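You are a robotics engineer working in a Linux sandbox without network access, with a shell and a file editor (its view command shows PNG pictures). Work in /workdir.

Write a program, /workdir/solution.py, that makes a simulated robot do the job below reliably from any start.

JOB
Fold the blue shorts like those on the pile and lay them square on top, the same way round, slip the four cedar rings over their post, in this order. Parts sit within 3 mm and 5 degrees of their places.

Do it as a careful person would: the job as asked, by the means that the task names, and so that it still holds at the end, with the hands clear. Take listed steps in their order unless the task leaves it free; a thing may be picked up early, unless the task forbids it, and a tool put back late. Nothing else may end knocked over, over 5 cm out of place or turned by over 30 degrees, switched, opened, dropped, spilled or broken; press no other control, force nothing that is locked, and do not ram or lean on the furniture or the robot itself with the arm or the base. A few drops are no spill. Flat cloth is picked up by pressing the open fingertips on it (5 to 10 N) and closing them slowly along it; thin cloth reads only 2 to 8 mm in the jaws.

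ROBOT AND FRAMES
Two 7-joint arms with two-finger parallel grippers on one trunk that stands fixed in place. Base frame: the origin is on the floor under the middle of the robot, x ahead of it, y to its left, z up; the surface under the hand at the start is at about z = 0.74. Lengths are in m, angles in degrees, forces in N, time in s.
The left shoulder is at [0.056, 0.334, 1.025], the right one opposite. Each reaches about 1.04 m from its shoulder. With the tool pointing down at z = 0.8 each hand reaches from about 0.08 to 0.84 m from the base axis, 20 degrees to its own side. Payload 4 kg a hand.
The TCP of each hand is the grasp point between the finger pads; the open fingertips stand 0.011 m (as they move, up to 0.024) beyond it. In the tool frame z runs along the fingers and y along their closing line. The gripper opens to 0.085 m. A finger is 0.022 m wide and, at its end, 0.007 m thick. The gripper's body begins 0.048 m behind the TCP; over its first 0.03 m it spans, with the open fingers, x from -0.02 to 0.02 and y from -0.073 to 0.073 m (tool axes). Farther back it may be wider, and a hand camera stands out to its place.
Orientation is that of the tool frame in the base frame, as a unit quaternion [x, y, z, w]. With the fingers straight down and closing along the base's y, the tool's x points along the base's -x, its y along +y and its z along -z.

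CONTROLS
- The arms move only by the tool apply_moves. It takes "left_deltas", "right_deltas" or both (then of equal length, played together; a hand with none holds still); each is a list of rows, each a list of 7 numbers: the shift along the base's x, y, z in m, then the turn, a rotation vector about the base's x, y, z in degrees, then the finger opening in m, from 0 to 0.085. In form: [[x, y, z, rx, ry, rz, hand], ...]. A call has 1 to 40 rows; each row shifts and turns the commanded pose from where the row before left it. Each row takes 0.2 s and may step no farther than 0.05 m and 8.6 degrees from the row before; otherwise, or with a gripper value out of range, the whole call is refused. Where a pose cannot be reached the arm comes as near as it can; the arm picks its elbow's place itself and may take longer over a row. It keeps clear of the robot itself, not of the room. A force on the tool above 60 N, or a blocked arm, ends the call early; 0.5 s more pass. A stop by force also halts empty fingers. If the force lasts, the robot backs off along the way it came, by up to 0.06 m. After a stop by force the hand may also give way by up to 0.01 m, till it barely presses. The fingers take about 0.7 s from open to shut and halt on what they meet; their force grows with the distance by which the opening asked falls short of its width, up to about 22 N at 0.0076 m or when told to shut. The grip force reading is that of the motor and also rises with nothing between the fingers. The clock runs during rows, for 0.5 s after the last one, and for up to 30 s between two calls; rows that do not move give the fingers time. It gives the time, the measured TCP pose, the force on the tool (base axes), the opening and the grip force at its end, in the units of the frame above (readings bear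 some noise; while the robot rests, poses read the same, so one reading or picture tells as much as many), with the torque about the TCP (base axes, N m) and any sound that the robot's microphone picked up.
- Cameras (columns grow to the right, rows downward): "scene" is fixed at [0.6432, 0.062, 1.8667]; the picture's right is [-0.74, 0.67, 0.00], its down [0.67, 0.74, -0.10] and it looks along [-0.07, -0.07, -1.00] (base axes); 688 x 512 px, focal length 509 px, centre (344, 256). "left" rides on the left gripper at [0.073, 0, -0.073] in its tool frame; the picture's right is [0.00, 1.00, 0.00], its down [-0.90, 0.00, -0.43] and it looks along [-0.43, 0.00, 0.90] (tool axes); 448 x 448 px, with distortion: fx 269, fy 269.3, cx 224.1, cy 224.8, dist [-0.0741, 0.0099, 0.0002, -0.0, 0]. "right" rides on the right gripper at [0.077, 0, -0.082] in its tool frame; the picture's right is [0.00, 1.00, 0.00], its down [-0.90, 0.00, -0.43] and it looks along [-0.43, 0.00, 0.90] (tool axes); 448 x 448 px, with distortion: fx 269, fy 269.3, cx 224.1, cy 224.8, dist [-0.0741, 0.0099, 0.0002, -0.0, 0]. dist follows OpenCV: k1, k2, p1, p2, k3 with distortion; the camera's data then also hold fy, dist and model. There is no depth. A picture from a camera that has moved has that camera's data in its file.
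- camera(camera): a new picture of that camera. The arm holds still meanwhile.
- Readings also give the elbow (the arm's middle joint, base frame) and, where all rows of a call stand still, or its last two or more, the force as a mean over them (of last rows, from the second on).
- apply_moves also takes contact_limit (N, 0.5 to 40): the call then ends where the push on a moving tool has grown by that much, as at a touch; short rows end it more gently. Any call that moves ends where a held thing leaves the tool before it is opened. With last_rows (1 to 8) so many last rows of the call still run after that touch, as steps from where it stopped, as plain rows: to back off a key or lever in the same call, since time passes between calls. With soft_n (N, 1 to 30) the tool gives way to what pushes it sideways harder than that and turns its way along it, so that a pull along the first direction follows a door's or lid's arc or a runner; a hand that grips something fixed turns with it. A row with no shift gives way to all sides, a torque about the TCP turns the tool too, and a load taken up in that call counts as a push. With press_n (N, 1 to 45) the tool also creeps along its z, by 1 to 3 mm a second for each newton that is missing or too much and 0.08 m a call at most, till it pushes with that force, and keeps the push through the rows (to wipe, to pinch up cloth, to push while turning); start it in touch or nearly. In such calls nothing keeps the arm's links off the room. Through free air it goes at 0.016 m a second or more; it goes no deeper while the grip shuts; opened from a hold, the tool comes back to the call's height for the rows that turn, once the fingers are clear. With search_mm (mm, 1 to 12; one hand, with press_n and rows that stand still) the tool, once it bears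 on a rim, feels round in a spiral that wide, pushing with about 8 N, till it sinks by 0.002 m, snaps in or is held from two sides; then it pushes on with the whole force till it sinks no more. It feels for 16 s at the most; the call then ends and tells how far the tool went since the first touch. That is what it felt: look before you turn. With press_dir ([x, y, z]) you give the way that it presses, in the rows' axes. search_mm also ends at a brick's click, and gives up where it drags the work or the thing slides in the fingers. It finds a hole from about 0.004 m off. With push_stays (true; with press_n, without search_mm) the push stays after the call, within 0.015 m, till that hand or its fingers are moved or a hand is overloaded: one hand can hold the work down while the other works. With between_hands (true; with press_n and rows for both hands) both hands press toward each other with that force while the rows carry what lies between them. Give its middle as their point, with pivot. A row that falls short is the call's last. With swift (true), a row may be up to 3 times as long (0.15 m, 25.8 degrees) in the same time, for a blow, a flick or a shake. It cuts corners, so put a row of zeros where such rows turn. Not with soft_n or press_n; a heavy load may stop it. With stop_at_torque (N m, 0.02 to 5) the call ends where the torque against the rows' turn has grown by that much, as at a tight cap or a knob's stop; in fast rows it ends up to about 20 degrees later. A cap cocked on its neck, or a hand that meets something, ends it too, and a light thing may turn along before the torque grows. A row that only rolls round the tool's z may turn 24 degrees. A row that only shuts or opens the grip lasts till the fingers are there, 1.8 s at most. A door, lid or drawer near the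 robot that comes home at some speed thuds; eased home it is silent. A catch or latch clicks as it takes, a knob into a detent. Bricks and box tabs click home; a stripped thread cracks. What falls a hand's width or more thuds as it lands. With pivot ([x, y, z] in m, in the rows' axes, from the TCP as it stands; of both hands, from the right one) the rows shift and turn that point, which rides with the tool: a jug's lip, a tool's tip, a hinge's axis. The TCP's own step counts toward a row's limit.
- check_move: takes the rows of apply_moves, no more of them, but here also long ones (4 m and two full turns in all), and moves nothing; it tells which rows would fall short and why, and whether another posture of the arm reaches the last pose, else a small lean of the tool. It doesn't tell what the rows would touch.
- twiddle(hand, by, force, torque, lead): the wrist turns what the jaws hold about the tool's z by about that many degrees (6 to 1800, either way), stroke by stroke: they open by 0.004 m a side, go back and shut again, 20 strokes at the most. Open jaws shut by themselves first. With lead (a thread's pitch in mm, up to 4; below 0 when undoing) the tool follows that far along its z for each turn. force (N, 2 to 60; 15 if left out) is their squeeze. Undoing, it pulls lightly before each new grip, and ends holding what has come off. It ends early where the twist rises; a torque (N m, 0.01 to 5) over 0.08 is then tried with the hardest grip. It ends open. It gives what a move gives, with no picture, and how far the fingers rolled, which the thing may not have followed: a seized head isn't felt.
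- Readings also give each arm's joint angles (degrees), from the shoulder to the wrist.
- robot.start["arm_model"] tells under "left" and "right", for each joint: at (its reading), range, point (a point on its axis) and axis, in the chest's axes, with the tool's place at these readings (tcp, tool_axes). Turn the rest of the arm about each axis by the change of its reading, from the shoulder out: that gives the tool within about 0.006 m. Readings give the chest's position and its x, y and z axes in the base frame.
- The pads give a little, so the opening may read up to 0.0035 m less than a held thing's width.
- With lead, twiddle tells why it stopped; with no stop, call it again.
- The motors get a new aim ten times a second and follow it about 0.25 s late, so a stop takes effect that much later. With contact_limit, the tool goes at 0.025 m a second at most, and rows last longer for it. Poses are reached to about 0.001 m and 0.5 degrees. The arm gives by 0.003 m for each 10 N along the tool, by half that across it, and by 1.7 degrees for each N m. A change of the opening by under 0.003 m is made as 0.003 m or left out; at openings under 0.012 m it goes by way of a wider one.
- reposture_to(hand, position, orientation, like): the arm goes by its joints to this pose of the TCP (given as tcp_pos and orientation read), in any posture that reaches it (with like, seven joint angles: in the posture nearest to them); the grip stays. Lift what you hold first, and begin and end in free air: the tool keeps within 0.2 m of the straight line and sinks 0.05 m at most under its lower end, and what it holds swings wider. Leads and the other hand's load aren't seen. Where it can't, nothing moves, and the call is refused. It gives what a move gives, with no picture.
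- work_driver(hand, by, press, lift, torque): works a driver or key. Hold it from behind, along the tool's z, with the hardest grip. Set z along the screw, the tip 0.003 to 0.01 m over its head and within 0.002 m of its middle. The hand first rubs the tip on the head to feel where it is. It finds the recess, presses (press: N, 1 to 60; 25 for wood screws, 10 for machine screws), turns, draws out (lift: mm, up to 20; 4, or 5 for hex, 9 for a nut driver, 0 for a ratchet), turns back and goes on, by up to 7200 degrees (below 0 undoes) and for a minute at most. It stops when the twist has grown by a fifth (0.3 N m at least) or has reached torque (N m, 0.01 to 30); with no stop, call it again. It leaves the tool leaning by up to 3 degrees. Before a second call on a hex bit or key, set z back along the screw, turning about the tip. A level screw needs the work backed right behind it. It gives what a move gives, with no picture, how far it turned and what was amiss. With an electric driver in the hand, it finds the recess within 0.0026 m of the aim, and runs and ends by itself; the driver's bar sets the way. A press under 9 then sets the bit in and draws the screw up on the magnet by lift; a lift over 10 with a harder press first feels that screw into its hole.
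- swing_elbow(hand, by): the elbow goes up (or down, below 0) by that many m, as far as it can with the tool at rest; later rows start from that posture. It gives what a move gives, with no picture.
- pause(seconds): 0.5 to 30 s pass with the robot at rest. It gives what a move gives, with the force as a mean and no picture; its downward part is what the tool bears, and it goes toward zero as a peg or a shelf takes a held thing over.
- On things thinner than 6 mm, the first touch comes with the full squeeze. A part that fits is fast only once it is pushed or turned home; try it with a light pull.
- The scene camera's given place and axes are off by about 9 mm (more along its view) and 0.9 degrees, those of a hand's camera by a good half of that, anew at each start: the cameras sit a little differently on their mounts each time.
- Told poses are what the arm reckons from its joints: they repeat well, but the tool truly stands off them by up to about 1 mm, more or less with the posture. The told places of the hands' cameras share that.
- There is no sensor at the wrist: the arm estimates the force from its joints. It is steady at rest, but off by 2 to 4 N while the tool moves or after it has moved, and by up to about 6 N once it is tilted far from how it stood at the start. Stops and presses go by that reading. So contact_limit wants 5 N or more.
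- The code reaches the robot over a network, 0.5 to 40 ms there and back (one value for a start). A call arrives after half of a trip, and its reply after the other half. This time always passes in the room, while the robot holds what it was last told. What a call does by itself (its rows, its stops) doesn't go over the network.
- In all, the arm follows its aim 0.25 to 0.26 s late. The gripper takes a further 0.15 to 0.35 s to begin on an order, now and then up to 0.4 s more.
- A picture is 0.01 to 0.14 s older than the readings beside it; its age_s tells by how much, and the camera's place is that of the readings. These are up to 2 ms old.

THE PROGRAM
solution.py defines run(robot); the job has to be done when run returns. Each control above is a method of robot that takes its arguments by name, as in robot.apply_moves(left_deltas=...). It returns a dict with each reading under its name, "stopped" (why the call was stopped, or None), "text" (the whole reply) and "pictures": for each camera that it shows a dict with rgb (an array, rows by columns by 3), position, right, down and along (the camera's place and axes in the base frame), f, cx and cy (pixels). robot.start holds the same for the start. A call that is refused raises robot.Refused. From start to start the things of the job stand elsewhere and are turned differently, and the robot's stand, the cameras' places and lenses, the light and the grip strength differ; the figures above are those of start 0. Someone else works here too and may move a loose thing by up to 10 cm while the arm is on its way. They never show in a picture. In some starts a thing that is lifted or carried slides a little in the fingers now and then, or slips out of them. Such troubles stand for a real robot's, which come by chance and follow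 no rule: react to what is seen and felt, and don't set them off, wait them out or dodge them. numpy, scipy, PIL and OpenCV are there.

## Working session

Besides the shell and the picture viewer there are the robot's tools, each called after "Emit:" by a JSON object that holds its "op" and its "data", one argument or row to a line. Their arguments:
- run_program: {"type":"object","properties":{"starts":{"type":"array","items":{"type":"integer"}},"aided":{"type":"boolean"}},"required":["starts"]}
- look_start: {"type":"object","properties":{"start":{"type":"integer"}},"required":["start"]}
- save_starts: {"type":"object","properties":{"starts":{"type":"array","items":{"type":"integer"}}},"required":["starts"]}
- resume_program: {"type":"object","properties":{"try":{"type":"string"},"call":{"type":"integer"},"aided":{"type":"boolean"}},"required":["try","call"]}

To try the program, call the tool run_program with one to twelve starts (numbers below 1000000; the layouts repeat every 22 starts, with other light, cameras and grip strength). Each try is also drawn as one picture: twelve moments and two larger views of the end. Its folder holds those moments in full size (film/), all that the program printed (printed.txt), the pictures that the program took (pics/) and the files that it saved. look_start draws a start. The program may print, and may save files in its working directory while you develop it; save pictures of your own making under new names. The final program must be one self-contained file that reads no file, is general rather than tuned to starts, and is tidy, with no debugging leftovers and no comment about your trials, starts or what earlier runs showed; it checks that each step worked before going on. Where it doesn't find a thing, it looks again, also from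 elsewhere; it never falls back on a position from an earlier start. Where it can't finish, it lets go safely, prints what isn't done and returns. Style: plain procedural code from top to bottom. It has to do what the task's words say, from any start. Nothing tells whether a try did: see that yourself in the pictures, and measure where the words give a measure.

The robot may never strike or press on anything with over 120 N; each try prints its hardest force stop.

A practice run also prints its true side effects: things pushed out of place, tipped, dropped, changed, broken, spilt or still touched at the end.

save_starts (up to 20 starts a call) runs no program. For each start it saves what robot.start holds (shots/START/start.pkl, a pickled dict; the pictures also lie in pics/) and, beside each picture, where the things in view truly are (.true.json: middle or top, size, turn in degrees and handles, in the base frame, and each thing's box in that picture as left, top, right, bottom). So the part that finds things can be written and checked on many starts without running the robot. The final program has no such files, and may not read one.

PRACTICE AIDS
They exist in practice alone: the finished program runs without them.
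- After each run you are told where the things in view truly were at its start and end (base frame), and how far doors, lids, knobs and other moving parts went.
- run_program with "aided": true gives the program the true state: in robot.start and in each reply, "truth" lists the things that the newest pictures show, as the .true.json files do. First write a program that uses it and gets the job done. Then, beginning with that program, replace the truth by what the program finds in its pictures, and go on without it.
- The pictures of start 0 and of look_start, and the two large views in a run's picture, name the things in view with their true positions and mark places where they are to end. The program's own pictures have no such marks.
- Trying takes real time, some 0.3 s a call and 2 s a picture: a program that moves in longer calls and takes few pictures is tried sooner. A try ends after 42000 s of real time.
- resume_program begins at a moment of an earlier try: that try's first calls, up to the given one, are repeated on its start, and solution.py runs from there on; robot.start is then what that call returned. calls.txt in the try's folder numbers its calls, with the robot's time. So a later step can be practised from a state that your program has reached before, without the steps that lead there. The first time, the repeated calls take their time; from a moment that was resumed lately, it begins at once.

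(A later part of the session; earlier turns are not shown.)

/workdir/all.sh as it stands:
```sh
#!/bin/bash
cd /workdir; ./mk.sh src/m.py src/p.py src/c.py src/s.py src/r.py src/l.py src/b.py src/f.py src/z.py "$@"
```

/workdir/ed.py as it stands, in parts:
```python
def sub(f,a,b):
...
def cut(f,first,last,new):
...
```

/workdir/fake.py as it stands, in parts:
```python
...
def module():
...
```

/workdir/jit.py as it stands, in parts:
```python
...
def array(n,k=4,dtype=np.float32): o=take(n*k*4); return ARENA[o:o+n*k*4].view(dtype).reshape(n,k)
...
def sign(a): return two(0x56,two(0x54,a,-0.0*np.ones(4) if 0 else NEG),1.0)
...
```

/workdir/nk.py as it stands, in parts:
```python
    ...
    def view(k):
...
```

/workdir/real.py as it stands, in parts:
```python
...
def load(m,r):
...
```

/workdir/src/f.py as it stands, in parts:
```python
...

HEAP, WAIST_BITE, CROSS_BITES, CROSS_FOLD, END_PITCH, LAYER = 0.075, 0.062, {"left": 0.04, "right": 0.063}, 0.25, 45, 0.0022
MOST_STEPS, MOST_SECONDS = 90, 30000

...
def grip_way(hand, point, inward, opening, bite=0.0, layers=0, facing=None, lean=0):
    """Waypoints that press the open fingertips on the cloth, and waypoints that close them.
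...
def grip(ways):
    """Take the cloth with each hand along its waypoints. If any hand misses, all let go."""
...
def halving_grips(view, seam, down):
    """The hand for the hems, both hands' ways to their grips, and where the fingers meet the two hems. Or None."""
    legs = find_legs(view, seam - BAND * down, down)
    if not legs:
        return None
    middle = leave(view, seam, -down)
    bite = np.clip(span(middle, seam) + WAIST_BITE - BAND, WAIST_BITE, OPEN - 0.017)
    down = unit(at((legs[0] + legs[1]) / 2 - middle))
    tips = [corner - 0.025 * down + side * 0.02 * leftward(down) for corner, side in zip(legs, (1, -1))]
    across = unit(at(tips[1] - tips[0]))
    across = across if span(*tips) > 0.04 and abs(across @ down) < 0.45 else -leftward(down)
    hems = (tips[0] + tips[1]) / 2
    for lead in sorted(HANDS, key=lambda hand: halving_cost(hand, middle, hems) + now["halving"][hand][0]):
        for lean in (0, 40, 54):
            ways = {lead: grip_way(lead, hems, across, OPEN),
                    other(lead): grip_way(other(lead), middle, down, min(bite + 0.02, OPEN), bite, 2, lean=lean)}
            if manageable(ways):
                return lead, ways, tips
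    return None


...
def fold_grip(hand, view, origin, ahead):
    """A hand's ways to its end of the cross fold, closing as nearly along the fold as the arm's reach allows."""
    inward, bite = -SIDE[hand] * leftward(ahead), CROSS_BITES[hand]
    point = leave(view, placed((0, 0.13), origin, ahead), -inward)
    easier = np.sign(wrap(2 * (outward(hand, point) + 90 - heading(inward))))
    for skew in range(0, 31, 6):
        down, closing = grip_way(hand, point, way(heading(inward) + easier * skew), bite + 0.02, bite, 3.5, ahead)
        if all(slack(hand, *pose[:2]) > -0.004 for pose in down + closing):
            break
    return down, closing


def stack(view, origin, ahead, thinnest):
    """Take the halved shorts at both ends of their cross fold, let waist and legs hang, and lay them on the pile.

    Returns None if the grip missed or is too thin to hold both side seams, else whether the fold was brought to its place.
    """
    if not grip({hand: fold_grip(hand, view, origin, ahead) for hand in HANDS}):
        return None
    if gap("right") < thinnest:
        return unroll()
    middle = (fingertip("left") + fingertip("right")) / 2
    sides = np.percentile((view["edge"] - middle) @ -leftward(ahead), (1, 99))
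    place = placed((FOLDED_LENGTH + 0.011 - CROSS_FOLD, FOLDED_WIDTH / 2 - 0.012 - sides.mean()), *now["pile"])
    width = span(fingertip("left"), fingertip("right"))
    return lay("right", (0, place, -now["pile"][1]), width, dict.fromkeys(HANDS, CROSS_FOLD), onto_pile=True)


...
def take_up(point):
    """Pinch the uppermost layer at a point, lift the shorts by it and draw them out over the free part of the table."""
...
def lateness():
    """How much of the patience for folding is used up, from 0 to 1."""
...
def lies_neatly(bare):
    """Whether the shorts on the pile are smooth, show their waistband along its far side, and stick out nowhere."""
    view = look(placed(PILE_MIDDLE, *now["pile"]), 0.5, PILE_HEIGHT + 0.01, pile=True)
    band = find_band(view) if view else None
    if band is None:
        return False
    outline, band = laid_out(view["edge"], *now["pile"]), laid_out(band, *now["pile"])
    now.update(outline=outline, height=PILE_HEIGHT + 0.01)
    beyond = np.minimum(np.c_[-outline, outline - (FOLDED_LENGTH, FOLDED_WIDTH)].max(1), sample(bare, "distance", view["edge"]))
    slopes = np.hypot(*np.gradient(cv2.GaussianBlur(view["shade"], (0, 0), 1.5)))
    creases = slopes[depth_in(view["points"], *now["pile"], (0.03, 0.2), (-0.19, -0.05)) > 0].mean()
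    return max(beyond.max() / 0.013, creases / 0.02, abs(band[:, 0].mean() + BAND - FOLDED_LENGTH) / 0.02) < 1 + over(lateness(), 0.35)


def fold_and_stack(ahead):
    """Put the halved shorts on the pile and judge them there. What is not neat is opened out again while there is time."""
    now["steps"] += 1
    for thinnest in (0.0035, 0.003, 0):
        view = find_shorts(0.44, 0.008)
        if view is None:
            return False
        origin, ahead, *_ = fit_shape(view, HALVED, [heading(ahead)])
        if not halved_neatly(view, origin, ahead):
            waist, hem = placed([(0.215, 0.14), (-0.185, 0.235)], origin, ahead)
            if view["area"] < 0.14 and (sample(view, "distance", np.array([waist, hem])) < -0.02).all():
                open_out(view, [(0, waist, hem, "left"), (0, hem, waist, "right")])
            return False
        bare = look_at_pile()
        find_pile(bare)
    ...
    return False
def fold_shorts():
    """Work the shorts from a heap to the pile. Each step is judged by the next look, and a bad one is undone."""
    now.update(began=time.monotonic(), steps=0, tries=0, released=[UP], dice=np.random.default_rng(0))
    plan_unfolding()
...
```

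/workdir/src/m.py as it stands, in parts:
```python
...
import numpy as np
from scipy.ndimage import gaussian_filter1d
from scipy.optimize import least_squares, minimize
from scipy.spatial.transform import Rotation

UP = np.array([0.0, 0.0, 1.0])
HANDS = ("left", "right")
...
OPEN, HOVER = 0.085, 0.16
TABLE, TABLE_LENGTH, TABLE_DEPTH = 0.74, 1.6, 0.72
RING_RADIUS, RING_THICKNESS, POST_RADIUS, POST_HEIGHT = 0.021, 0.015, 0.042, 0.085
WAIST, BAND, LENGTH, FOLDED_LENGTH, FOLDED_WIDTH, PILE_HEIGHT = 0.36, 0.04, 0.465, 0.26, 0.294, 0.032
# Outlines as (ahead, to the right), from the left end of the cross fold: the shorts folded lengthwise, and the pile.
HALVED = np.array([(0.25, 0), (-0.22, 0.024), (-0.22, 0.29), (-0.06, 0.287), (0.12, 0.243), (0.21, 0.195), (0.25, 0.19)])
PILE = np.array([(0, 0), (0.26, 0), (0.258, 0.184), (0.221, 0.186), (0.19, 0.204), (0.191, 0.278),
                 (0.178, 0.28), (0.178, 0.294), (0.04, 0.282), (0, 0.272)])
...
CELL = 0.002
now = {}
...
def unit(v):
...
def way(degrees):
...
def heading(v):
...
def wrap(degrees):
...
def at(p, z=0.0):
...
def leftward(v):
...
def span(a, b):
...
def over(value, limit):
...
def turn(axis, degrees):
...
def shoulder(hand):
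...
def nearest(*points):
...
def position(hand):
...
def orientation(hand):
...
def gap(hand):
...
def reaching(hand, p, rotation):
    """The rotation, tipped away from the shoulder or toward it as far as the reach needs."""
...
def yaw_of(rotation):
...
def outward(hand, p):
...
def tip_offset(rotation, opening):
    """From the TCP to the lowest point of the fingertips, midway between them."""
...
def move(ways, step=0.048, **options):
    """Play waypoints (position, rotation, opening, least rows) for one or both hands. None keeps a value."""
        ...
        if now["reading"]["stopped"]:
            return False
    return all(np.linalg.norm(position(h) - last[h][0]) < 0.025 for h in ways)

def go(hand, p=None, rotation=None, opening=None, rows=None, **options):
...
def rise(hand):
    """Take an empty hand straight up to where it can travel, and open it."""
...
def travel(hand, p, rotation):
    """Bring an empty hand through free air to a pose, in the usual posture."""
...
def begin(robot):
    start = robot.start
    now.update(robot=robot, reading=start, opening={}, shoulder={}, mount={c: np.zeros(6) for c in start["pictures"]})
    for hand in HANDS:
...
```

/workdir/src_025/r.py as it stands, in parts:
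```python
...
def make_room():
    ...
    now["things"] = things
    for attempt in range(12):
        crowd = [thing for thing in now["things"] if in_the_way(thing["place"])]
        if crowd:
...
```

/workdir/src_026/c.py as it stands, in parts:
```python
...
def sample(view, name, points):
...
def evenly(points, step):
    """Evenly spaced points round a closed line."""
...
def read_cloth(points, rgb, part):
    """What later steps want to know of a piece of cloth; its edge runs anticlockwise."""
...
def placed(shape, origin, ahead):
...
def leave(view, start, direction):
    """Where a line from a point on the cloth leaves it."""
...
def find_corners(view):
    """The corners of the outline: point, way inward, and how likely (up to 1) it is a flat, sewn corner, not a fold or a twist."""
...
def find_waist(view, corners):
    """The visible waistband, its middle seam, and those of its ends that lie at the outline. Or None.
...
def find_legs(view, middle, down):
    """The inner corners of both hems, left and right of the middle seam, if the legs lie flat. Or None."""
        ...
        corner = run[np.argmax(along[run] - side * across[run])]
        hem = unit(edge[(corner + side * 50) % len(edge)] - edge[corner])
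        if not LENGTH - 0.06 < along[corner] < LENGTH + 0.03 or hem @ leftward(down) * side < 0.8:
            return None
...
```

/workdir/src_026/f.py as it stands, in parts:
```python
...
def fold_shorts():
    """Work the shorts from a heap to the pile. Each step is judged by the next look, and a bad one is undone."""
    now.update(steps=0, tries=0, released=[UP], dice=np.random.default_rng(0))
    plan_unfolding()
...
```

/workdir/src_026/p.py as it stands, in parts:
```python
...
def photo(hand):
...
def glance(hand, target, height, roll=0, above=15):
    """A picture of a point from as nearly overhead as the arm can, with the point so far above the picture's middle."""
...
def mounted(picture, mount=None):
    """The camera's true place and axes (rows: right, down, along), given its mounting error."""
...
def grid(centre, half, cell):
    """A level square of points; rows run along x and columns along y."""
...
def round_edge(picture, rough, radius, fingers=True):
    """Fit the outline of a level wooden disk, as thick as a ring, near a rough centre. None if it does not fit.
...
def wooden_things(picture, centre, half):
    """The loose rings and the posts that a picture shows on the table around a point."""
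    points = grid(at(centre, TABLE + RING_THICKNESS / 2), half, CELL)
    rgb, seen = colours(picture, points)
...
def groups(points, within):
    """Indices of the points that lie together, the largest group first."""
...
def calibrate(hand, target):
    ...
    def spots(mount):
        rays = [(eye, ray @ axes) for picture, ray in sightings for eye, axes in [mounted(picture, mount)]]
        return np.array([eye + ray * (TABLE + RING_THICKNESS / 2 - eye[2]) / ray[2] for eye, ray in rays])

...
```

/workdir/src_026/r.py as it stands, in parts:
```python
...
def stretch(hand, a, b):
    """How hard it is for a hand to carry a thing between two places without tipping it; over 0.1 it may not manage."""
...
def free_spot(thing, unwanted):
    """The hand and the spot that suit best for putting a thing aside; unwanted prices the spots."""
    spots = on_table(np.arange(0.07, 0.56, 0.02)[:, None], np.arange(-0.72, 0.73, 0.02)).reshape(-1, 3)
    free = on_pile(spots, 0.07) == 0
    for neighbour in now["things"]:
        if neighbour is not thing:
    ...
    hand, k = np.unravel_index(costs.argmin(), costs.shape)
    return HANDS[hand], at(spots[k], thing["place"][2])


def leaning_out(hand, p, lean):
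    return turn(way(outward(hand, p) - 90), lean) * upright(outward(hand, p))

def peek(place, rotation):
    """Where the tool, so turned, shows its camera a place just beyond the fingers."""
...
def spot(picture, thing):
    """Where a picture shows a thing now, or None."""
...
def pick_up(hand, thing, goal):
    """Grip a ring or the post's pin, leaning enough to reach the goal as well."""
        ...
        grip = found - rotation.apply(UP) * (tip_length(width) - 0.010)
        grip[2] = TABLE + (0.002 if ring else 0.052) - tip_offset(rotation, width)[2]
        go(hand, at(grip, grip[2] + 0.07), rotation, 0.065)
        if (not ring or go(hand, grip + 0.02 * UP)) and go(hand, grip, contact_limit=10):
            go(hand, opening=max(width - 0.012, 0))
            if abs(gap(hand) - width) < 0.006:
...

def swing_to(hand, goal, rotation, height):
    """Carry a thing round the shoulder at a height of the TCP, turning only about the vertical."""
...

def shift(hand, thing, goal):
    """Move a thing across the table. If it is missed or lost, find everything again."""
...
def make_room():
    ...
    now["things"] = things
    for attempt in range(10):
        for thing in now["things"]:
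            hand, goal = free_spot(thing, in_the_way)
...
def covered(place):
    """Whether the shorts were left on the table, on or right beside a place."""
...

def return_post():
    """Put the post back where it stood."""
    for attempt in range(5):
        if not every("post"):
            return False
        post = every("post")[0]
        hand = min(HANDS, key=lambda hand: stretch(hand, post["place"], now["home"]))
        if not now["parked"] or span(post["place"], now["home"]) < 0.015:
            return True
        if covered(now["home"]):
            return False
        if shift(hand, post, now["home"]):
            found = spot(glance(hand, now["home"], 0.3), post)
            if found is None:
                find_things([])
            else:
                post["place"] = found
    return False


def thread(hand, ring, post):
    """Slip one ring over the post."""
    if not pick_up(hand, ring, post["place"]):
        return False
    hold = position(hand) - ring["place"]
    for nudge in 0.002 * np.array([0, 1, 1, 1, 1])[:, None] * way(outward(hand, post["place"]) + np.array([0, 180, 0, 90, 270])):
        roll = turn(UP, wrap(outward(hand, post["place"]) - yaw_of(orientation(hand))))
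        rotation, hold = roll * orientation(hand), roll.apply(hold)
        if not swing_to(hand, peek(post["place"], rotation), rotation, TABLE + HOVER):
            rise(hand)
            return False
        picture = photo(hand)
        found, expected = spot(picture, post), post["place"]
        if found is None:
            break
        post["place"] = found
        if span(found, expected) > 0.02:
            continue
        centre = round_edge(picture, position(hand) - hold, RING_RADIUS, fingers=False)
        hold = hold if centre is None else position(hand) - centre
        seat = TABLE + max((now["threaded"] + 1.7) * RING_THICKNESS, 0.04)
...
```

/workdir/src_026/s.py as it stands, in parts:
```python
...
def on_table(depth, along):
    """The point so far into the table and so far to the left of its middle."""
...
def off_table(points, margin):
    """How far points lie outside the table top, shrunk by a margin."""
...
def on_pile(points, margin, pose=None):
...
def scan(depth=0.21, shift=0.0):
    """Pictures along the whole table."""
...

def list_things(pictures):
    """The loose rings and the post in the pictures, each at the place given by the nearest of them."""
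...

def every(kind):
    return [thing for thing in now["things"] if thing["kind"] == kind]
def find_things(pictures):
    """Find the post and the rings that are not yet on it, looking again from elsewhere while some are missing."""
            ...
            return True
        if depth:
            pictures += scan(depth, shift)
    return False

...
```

```bash
cd /workdir; cp -r src src_027; cat > e2.py <<'EOF'
from ed import *
m,p,s,r,f,c='src/m.py','src/p.py','src/s.py','src/r.py','src/f.py','src/c.py'
sub(m,'from scipy.ndimage import gaussian_filter1d\n','from scipy.ndimage import gaussian_filter1d, maximum_filter1d\n')
sub(m,'from scipy.spatial.transform import Rotation\n','from scipy.sparse.csgraph import dijkstra\nfrom scipy.spatial import KDTree\nfrom scipy.spatial.transform import Rotation\n')
sub(m,'0.021, 0.015, 0.042, 0.085\n','0.021, 0.015, 0.042, 0.085\nRESTING = TABLE + RING_THICKNESS / 2\n')
sub(m,'''    now.update(robot=robot, reading=start, opening={},''','''    now.update(began=time.monotonic(), robot=robot, reading=start)
    now.update(opening={},''')
# seeing
sub(p,'''    """The loose rings and the posts that a picture shows on the table around a point."""
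    points = grid(at(centre, TABLE + RING_THICKNESS / 2), half, CELL)''','''    """The loose rings and the posts that a picture shows around a point, at its height."""
    points = grid(centre, half, CELL)''')
sub(p,'(TABLE + RING_THICKNESS / 2 - eye[2])','(RESTING - eye[2])')
cut(s,'def list_things','def every','''def lying_place(eye, p):
    """Where a thing truly is that shows at a point of the table: it may have fallen on the pile."""
    raised = p + (eye - p) * (now.get("height", 0) + 0.004) / (eye[2] - p[2])
    return raised if "pile" in now and on_pile(raised, -0.01) else p


def list_things(pictures):
    """The loose rings and the post in the pictures, each at the place given by the nearest of them.

    Seen from afar, the rings on the post seem to lie beside it.
    """
    things = []
    found = [(mounted(picture)[0], wooden_things(picture, at(on_table(TABLE_DEPTH / 2, 0), RESTING), 0.85)) for picture in pictures]
    for kind in ("post", "ring"):
        seen = sorted(((span(p, eye), lying_place(eye, p)) for eye, shown in found for p in shown[kind]), key=lambda s: s[0])
        for group in groups([place for _, place in seen], 0.036):
            far, place = seen[group[0]]
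            if all(span(place, t["place"]) > (0.07 if far > 0.3 else 0.055) for t in things if t["kind"] == "post"):
                things.append({"kind": kind, "place": place})
    return things


''')
sub(s,'''        if depth:
            pictures += scan(depth, shift)
''','''        if depth:
            pictures += [glance(nearest(post["place"]), post["place"], 0.3) for post in every("post")] + scan(depth, shift)
''')
# carrying
sub(r,'''    free = on_pile(spots, 0.07) == 0
''','''    free = (on_pile(spots, 0.07) == 0) & (span(spots, now["home"]) > 0.12)
''')
sub(r,'at(spots[k], thing["place"][2])','at(spots[k], RESTING)')
cut(r,'def leaning_out','def peek','')
sub(r,'''        grip[2] = TABLE + (0.002 if ring else 0.052) - tip_offset(rotation, width)[2]
        go(hand, at(grip, grip[2] + 0.07), rotation, 0.065)
        if (not ring or go(hand, grip + 0.02 * UP)) and go(hand, grip, contact_limit=10):
''','''        grip[2] = found[2] - RING_THICKNESS / 2 + (0.002 if ring else 0.052) - tip_offset(rotation, width)[2]
        go(hand, grip + 0.07 * UP, rotation, 0.065)
        down = (not ring or go(hand, grip + 0.02 * UP)) and go(hand, grip, contact_limit=10)
        if down or ring and on_pile(found, -0.01) and go(hand, position(hand) + 0.005 * UP):
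''')
cut(r,'def swing_to','def shift','''def clearance(points, thing):
    """How high a thing has to be carried at these points to pass over everything else."""
    wider = (POST_RADIUS - RING_RADIUS) * (thing["kind"] == "post")
    cloth = np.vstack([now["shorts"][::8], placed(evenly(PILE, 0.02), *now["pile"])])
    apart = span(points[:, None], cloth).min(1) * (on_pile(points, 0) == 0)
    apart = np.minimum(apart, over(span(points, now["shorts"].mean(0)), 0.08)) if len(now["shorts"]) else apart
    heights = [np.interp(apart - wider, (0.045, 0.08), (now["height"] + 0.045, 0.02))]
    slopes = {"ring": ((0.06, 0.08), (0.035, 0)), "post": ((0.055, 0.07, 0.11, 0.14), (0.1, 0.05, 0.05, 0))}
    heights += [np.interp(span(points, t["place"]) - wider, *slopes[t["kind"]]) for t in now["things"] if t is not thing]
    return np.max(heights, 0)


def route(hand, thing, start, end):
    """Points from start to end that keep to the open table, where a thing is carried low and a fall does it no harm."""
    spots = np.vstack([start, end, on_table(np.arange(-0.1, TABLE_DEPTH, 0.02)[:, None], np.arange(-0.8, 0.81, 0.02)).reshape(-1, 3)])
    far, tree = span(spots, shoulder(hand)), KDTree(spots[:, :2])
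    toll = 1 + 150 * over(clearance(spots, thing), 0.02) + 200 * (off_table(spots, 0.09) + over(far, 0.9) + over(0.36, far))
    steps = tree.sparse_distance_matrix(tree, 0.046, output_type="coo_matrix")
    steps.data *= toll[steps.row] + toll[steps.col]
    onward, path = dijkstra(steps, indices=1, return_predecessors=True)[1], [0]
    while onward[path[-1]] >= 0:
        path.append(onward[path[-1]])
    return spots[path]


def bring(hand, thing, hold, goal, rotation):
    """Carry a thing to a pose of the TCP; hold leads from the thing to the TCP. False if it does not arrive in the fingers."""
    first, path = orientation(hand), route(hand, thing, position(hand), goal)
    swings = wrap(outward(hand, path) - outward(hand, path[0]))
    swings += np.linspace(0, wrap(yaw_of(rotation) - yaw_of(first) - swings[-1]), len(path))
    path[:, 2] = RESTING + hold[2] + maximum_filter1d(clearance(path, thing), 3)
    points = [(p, reaching(hand, p, turn(UP, swing) * first)) for p, swing in zip(path, swings)]
    return move({hand: points + [(goal, rotation)]}) and gap(hand) > now["opening"][hand] + 0.005


def put_down(hand, thing, hold, goal):
    """Set a thing on the table, and let go of it."""
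    roll = turn(UP, wrap(outward(hand, goal) - yaw_of(orientation(hand))))
    end = goal + roll.apply(hold)
    done = bring(hand, thing, hold, end + 0.012 * UP, roll * orientation(hand))
    if done:
        go(hand, end - 0.001 * UP, contact_limit=7)
        thing["place"] = goal
    go(hand, opening=0.065)
    rise(hand)
    return done


''')
sub(r,'''    for attempt in range(10):
        for thing''','''    for attempt in range(12):
        for thing''')
cut(r,'def return_post',None,'''def return_post():
    """Put the post back where it stood, once no ring lies there."""
    find_things([])
    for attempt in range(8):
        if not every("post"):
            return False
        post = every("post")[0]
        hand = min(HANDS, key=lambda hand: stretch(hand, post["place"], now["home"]))
        if not now["parked"] or span(post["place"], now["home"]) < 0.015:
            return True
        if covered(now["home"]):
            return False
        ring = next((ring for ring in every("ring") if span(ring["place"], now["home"]) < 0.075), None)
        if ring:
            hand, goal = free_spot(ring, lambda spots: 0)
            shift(hand, ring, goal)
        elif shift(hand, post, now["home"]):
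            found = spot(glance(hand, now["home"], 0.3), post)
            if found is None:
                find_things([])
            else:
                post["place"] = found
    return False


def thread(hand, ring, post):
    """Slip one ring over the post. One that has slid in the fingers or will not go on is put back on the table."""
    if not pick_up(hand, ring, post["place"]):
        return False
    roll = turn(UP, wrap(outward(hand, post["place"]) - yaw_of(orientation(hand))))
    rotation, hold = roll * orientation(hand), roll.apply(position(hand) - ring["place"])
    held = bring(hand, ring, hold, peek(post["place"], rotation), rotation)
    for nudge in 0.002 * np.array([0, 1, 1, 1, 1])[:, None] * way(outward(hand, post["place"]) + np.array([0, 180, 0, 90, 270])):
        if not held:
            break
        picture = photo(hand)
        found, expected = spot(picture, post), post["place"]
        centre = round_edge(picture, position(hand) - hold, RING_RADIUS, fingers=False)
        if found is None or centre is not None and span(centre, position(hand) - hold) > 0.006:
            break
        post["place"] = found
        if span(found, expected) < 0.02:
            offset = (hold if centre is None else position(hand) - centre) + nudge
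            seat = TABLE + max((now["threaded"] + 1.7) * RING_THICKNESS, 0.04)
            if go(hand, at(found, TABLE + POST_HEIGHT + 0.016) + offset, rotation):
                go(hand, at(found, seat) + offset, contact_limit=7)
            if gap(hand) > 0.035 and (position(hand) - hold)[2] < TABLE + POST_HEIGHT - 0.011:
                return leave_on_post(hand, ring, post)
        held = move({hand: [(at(position(hand), TABLE + HOVER),), (peek(found, rotation), rotation)]}) and gap(hand) > 0.035
    if gap(hand) > 0.035:
        put_down(hand, ring, hold, ring["place"])
    rise(hand)
    return False


def leave_on_post(hand, ring, post):
    """Let go of a ring, and see that the post still stands in its place with no new ring beside it."""
    rotation = orientation(hand)
    go(hand, opening=0.065)
    rise(hand)
    now["things"] = [thing for thing in now["things"] if thing is not ring]
    travel(hand, peek(post["place"], rotation), rotation)
    picture = photo(hand)
    after = spot(picture, post)
    done = after is not None and span(after, post["place"]) < 0.015 and spot(picture, dict(post, kind="ring")) is None
    now["threaded"] += done
    return done


def thread_rings():
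    """Slip all rings over the post; one that no hand can take there directly is first put on a better spot."""
    failures = 0
    for attempt in range(20):
        if not every("ring"):
            now["things"] = list_things(scan())
            now["threaded"] = min(now["threaded"], 4 - len(every("ring")))
        if not every("ring") or not every("post") or failures > 7:
            break
        post = every("post")[0]
        now["home"] = post["place"]
        ring = sorted(every("ring"), key=lambda ring: span(ring["place"], post["place"]))[failures % len(every("ring"))]
        hand = min(HANDS, key=lambda hand: stretch(hand, ring["place"], post["place"]))
        if stretch(hand, ring["place"], post["place"]) > 0.1 or ring["place"][2] > RESTING + 0.01:
            hand, goal = free_spot(ring, lambda spots: 10 * (np.minimum(*(stretch(h, spots, post["place"]) for h in HANDS)) > 0.07))
            failures += not shift(hand, ring, goal)
        elif not thread(hand, ring, post):
            failures += 1
            now["threaded"] = 4 - len(every("ring")) if find_things([]) else now["threaded"]
    return now["threaded"] == 4
''')
# cloth
sub(f,'''HEAP, WAIST_BITE, CROSS_BITES, CROSS_FOLD, END_PITCH, LAYER = 0.075, 0.062, {"left": 0.04, "right": 0.063}, 0.25, 45, 0.0022
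MOST_STEPS, MOST_SECONDS = 90, 30000''','''HEAP, WAIST_BITE, CROSS_BITES, CROSS_FOLD, END_PITCH, LAYER = 0.075, 0.068, {"left": 0.04, "right": 0.063}, 0.244, 45, 0.0022
MOST_STEPS, MOST_SECONDS = 100, 35000''')
sub(f,'''    bite = np.clip(span(middle, seam) + WAIST_BITE - BAND, WAIST_BITE, OPEN - 0.017)
''','')
sub(f,'down, min(bite + 0.02, OPEN), bite, 2, lean=lean)','down, OPEN, WAIST_BITE, 2, lean=lean)')
cut(f,'''    point = leave(view, placed((0, 0.13), origin, ahead), -inward)''','''        if all(slack''','''    on_fold = placed((HALVED[0, 0] - CROSS_FOLD, 0.13), origin, ahead)
    easier = np.sign(wrap(2 * (outward(hand, leave(view, on_fold, -inward)) + 90 - heading(inward))))
    for skew in range(0, 31, 6):
        along = way(heading(inward) + easier * skew)
        point = leave(view, on_fold - 0.8 * bite * (along @ ahead) * ahead, -inward)
        down, closing = grip_way(hand, point, along, bite + 0.02, bite, 3.5, ahead)
''')
sub(f,'FOLDED_LENGTH + 0.011 - CROSS_FOLD, FOLDED_WIDTH / 2 - 0.012 -','FOLDED_LENGTH + 0.009 - CROSS_FOLD, FOLDED_WIDTH / 2 - 0.009 -')
sub(f,'''    beyond = np.minimum(np.c_[-outline, outline - (FOLDED_LENGTH, FOLDED_WIDTH)].max(1), sample(bare, "distance", view["edge"]))
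''','''    beyond = np.c_[-outline, outline - (FOLDED_LENGTH, FOLDED_WIDTH)].max(1)
    beyond = np.minimum(beyond / 0.0155, sample(bare, "distance", view["edge"]) / 0.007)
''')
sub(f,'''    return max(beyond.max() / 0.013, creases / 0.02, abs(band[:, 0].mean() + BAND - FOLDED_LENGTH) / 0.02) < 1 + over(lateness(), 0.35)''',
'''    short = FOLDED_LENGTH - BAND - band[:, 0].mean()
    return max(beyond.max(), creases / 0.02, abs(short - 0.01) / 0.018) < 1 + over(lateness(), 0.3)''')
cut(f,'''            waist, hem = placed([(0.215''','''            return False
        bare''','''            leg = placed((-0.18, 0.23), origin, ahead)
            if view["area"] < 0.14 and sample(view, "distance", leg) < -0.02:
                take_up(leg)
''')
sub(f,'now.update(began=time.monotonic(), steps=0','now.update(steps=0')
sub(c,'''        hem = unit(edge[(corner + side * 50) % len(edge)] - edge[corner])
        if not LENGTH - 0.06 < along[corner] < LENGTH + 0.03 or hem @ leftward(down) * side < 0.8:''','''        hem = unit(edge[(corner + side * np.array([25, 50])) % len(edge)] - edge[corner])
        if not LENGTH - 0.06 < along[corner] < LENGTH + 0.03 or (hem @ leftward(down) * side).max() < 0.8:''')
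EOF
python e2.py; ./all.sh; export OMP_NUM_THREADS=1; python - <<'EOF'
import re,pickle,glob,numpy as np,cv2
from fake import module
m=module(); d='runs/027_start5014'; m.now.update(pickle.load(open(d+'/world.pkl','rb')))
for k in (9,10,13,21):
    z=np.load(f'{d}/v{k:02d}.npz'); v=m.read_cloth(m.grid(z['origin']+[.6,.6,0],.6,m.CELL),z['rgb'].astype(np.float32),z['mask']>0)
    w=m.find_waist(v,m.find_corners(v)); s,dn=w['seam']; mid=s-.04*dn; e=v['edge']; al=(e-mid)@dn; ac=(e-mid)@m.leftward(dn); cr=np.argmin(al+2*abs(ac)+(al<.2))
    print(k,m.find_legs(v,mid,dn),'crotch',al[cr],ac[cr])
    for side in (1,-1):
        run=(cr+side*np.arange(130))%len(e); c=run[np.argmax(al[run]-side*ac[run])]; print('   ',al[c],ac[c],[round(float(m.unit(e[(c+side*n)%len(e)]-e[c])@m.leftward(dn)*side),2) for n in (15,25,50)])
d='runs/027_start5016'; m.now.update(pickle.load(open(d+'/world.pkl','rb'))); F=sorted(glob.glob(d+'/s*.pkl'))[-17:]
P=[pickle.load(open(f,'rb'))['pic'] for f in F]; m.now['height']=.028
for p in P: print(np.round(p['position'],2),{k:np.round(v,3).tolist() for k,v in m.wooden_things(p,m.at(m.on_table(.36,0),m.RESTING),.85).items()})
print(m.list_things(P[1:])); print(m.list_things(P))
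cv2.imwrite('v/a.png',cv2.resize(np.hstack([np.asarray(pickle.load(open(f,'rb'))['pic']['rgb'])[...,::-1] for f in sorted(glob.glob(d+'/s*.pkl'))[-18:-16]]),None,fx=1.3,fy=1.3))
EOF
```

```text
9 [array([ 0.66249437, -0.51787232,  0.745     ]), array([ 0.60908525, -0.47405174,  0.745     ])] crotch 0.2772179451724097 -0.0001824637425000742
    0.46022991724004403 0.017474512768116048 [1.0, 1.0, 1.0]
    0.4478946081852318 -0.050500614682017116 [0.99, 0.99, 0.61]
10 [array([ 0.66881312, -0.5301174 ,  0.745     ]), array([ 0.6041962 , -0.48036982,  0.745     ])] crotch 0.27320868983260027 -0.0006234465918913604
    0.4590384825698454 0.032174030966057386 [1.0, 1.0, 1.0]
    0.4453391325952483 -0.04821561461619533 [0.99, 0.99, 0.45]
13 [array([ 0.96602024, -0.25494174,  0.745     ]), array([ 0.97150005, -0.32338718,  0.745     ])] crotch 0.27594629146696037 -1.967727035405381e-05
    0.45294297118482146 0.05001678742637473 [0.99, 0.97, 0.98]
    0.4533376685684568 -0.018646528258919732 [1.0, 1.0, 1.0]
21 None crotch 0.2699956829207155 0.0009227105840804862
    0.45013246715529937 0.04288629195265848 [1.0, 0.98, 1.0]
    0.40566729416197356 -0.053102324816969054 [1.0, 0.98, 0.99]
[0.59 0.65 0.98] {'ring': [[0.622, 0.668, 0.748]], 'post': [[0.563, 0.64, 0.747]]}
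[0.65 0.57 1.26] {'ring': [[0.621, 0.668, 0.748]], 'post': [[0.562, 0.641, 0.747]]}
[0.64 0.19 1.26] {'ring': [], 'post': []}
[ 0.63 -0.19  1.26] {'ring': [], 'post': []}
[ 0.63 -0.57  1.26] {'ring': [], 'post': []}
[0.74 0.45 1.26] {'ring': [], 'post': []}
[0.74 0.12 1.26] {'ring': [], 'post': []}
[ 0.76 -0.3   1.26] {'ring': [], 'post': []}
[ 0.71 -0.62  1.26] {'ring': [], 'post': []}
[0.56 0.72 1.26] {'ring': [[0.621, 0.667, 0.748]], 'post': [[0.563, 0.639, 0.747]]}
[0.55 0.34 1.26] {'ring': [], 'post': [[0.564, 0.64, 0.747]]}
[ 0.54 -0.04  1.26] {'ring': [], 'post': []}
[ 0.54 -0.42  1.26] {'ring': [], 'post': []}
[0.64 0.57 1.26] {'ring': [[0.621, 0.669, 0.748]], 'post': [[0.562, 0.641, 0.747]]}
[0.64 0.19 1.26] {'ring': [], 'post': []}
[ 0.63 -0.19  1.26] {'ring': [], 'post': []}
[ 0.63 -0.57  1.26] {'ring': [], 'post': []}
[{'kind': 'post', 'place': array([0.56254269, 0.63916849, 0.7475    ])}, {'kind': 'ring', 'place': array([0.62144736, 0.66700496, 0.7475    ])}]
[{'kind': 'post', 'place': array([0.56250636, 0.64017804, 0.7475    ])}, {'kind': 'ring', 'place': array([0.62199279, 0.66829849, 0.7475    ])}]
```

View /workdir/v/a.png

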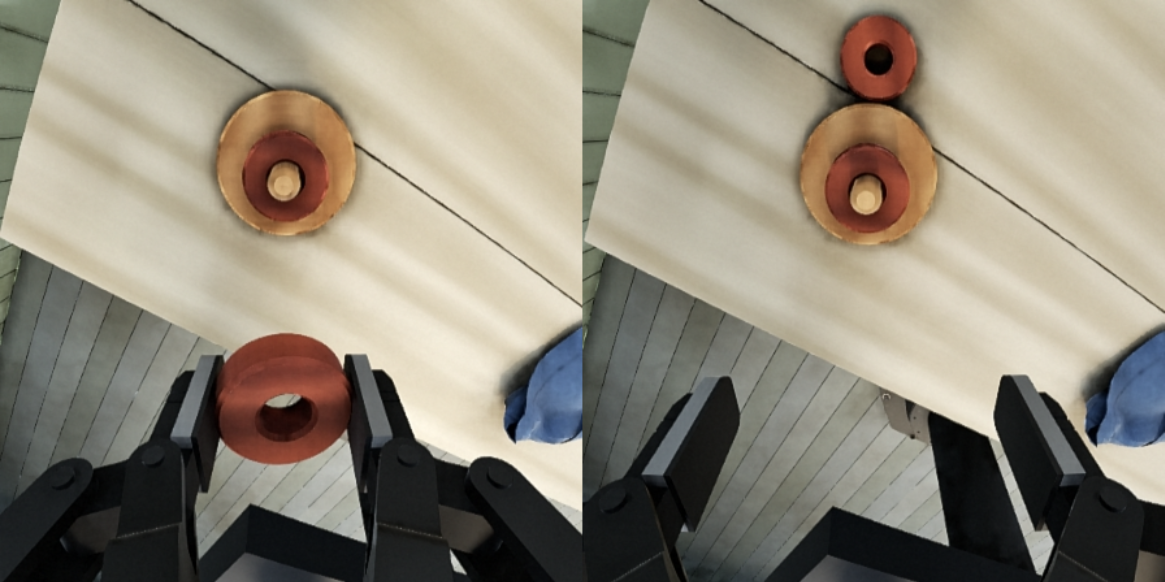

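```bash
cd /workdir; export OMP_NUM_THREADS=1; cat all.sh; wc -l src/*.py; ls runs | tail -3
```

```text
#!/bin/bash
cd /workdir; ./mk.sh src/m.py src/p.py src/c.py src/s.py src/r.py src/l.py src/b.py src/f.py src/z.py "$@"
    45 src/a1.py
   133 src/b.py
    56 src/base0.py
    68 src/base1.py
    22 src/base2.py
   225 src/c.py
    77 src/d.py
    13 src/e1.py
    38 src/e10.py
     2 src/e11.py
    23 src/e2.py
    15 src/e3.py
    20 src/e4.py
    27 src/e5.py
    31 src/e6.py
    33 src/e7.py
    43 src/e8.py
   131 src/e9.py
   526 src/f.py
   197 src/l.py
   271 src/m.py
   166 src/p.py
   250 src/r.py
   128 src/s.py
    32 src/v1.py
     7 src/v2.py
    23 src/z.py
  2602 total
027_start5021
027_start5022
027_start5023
```

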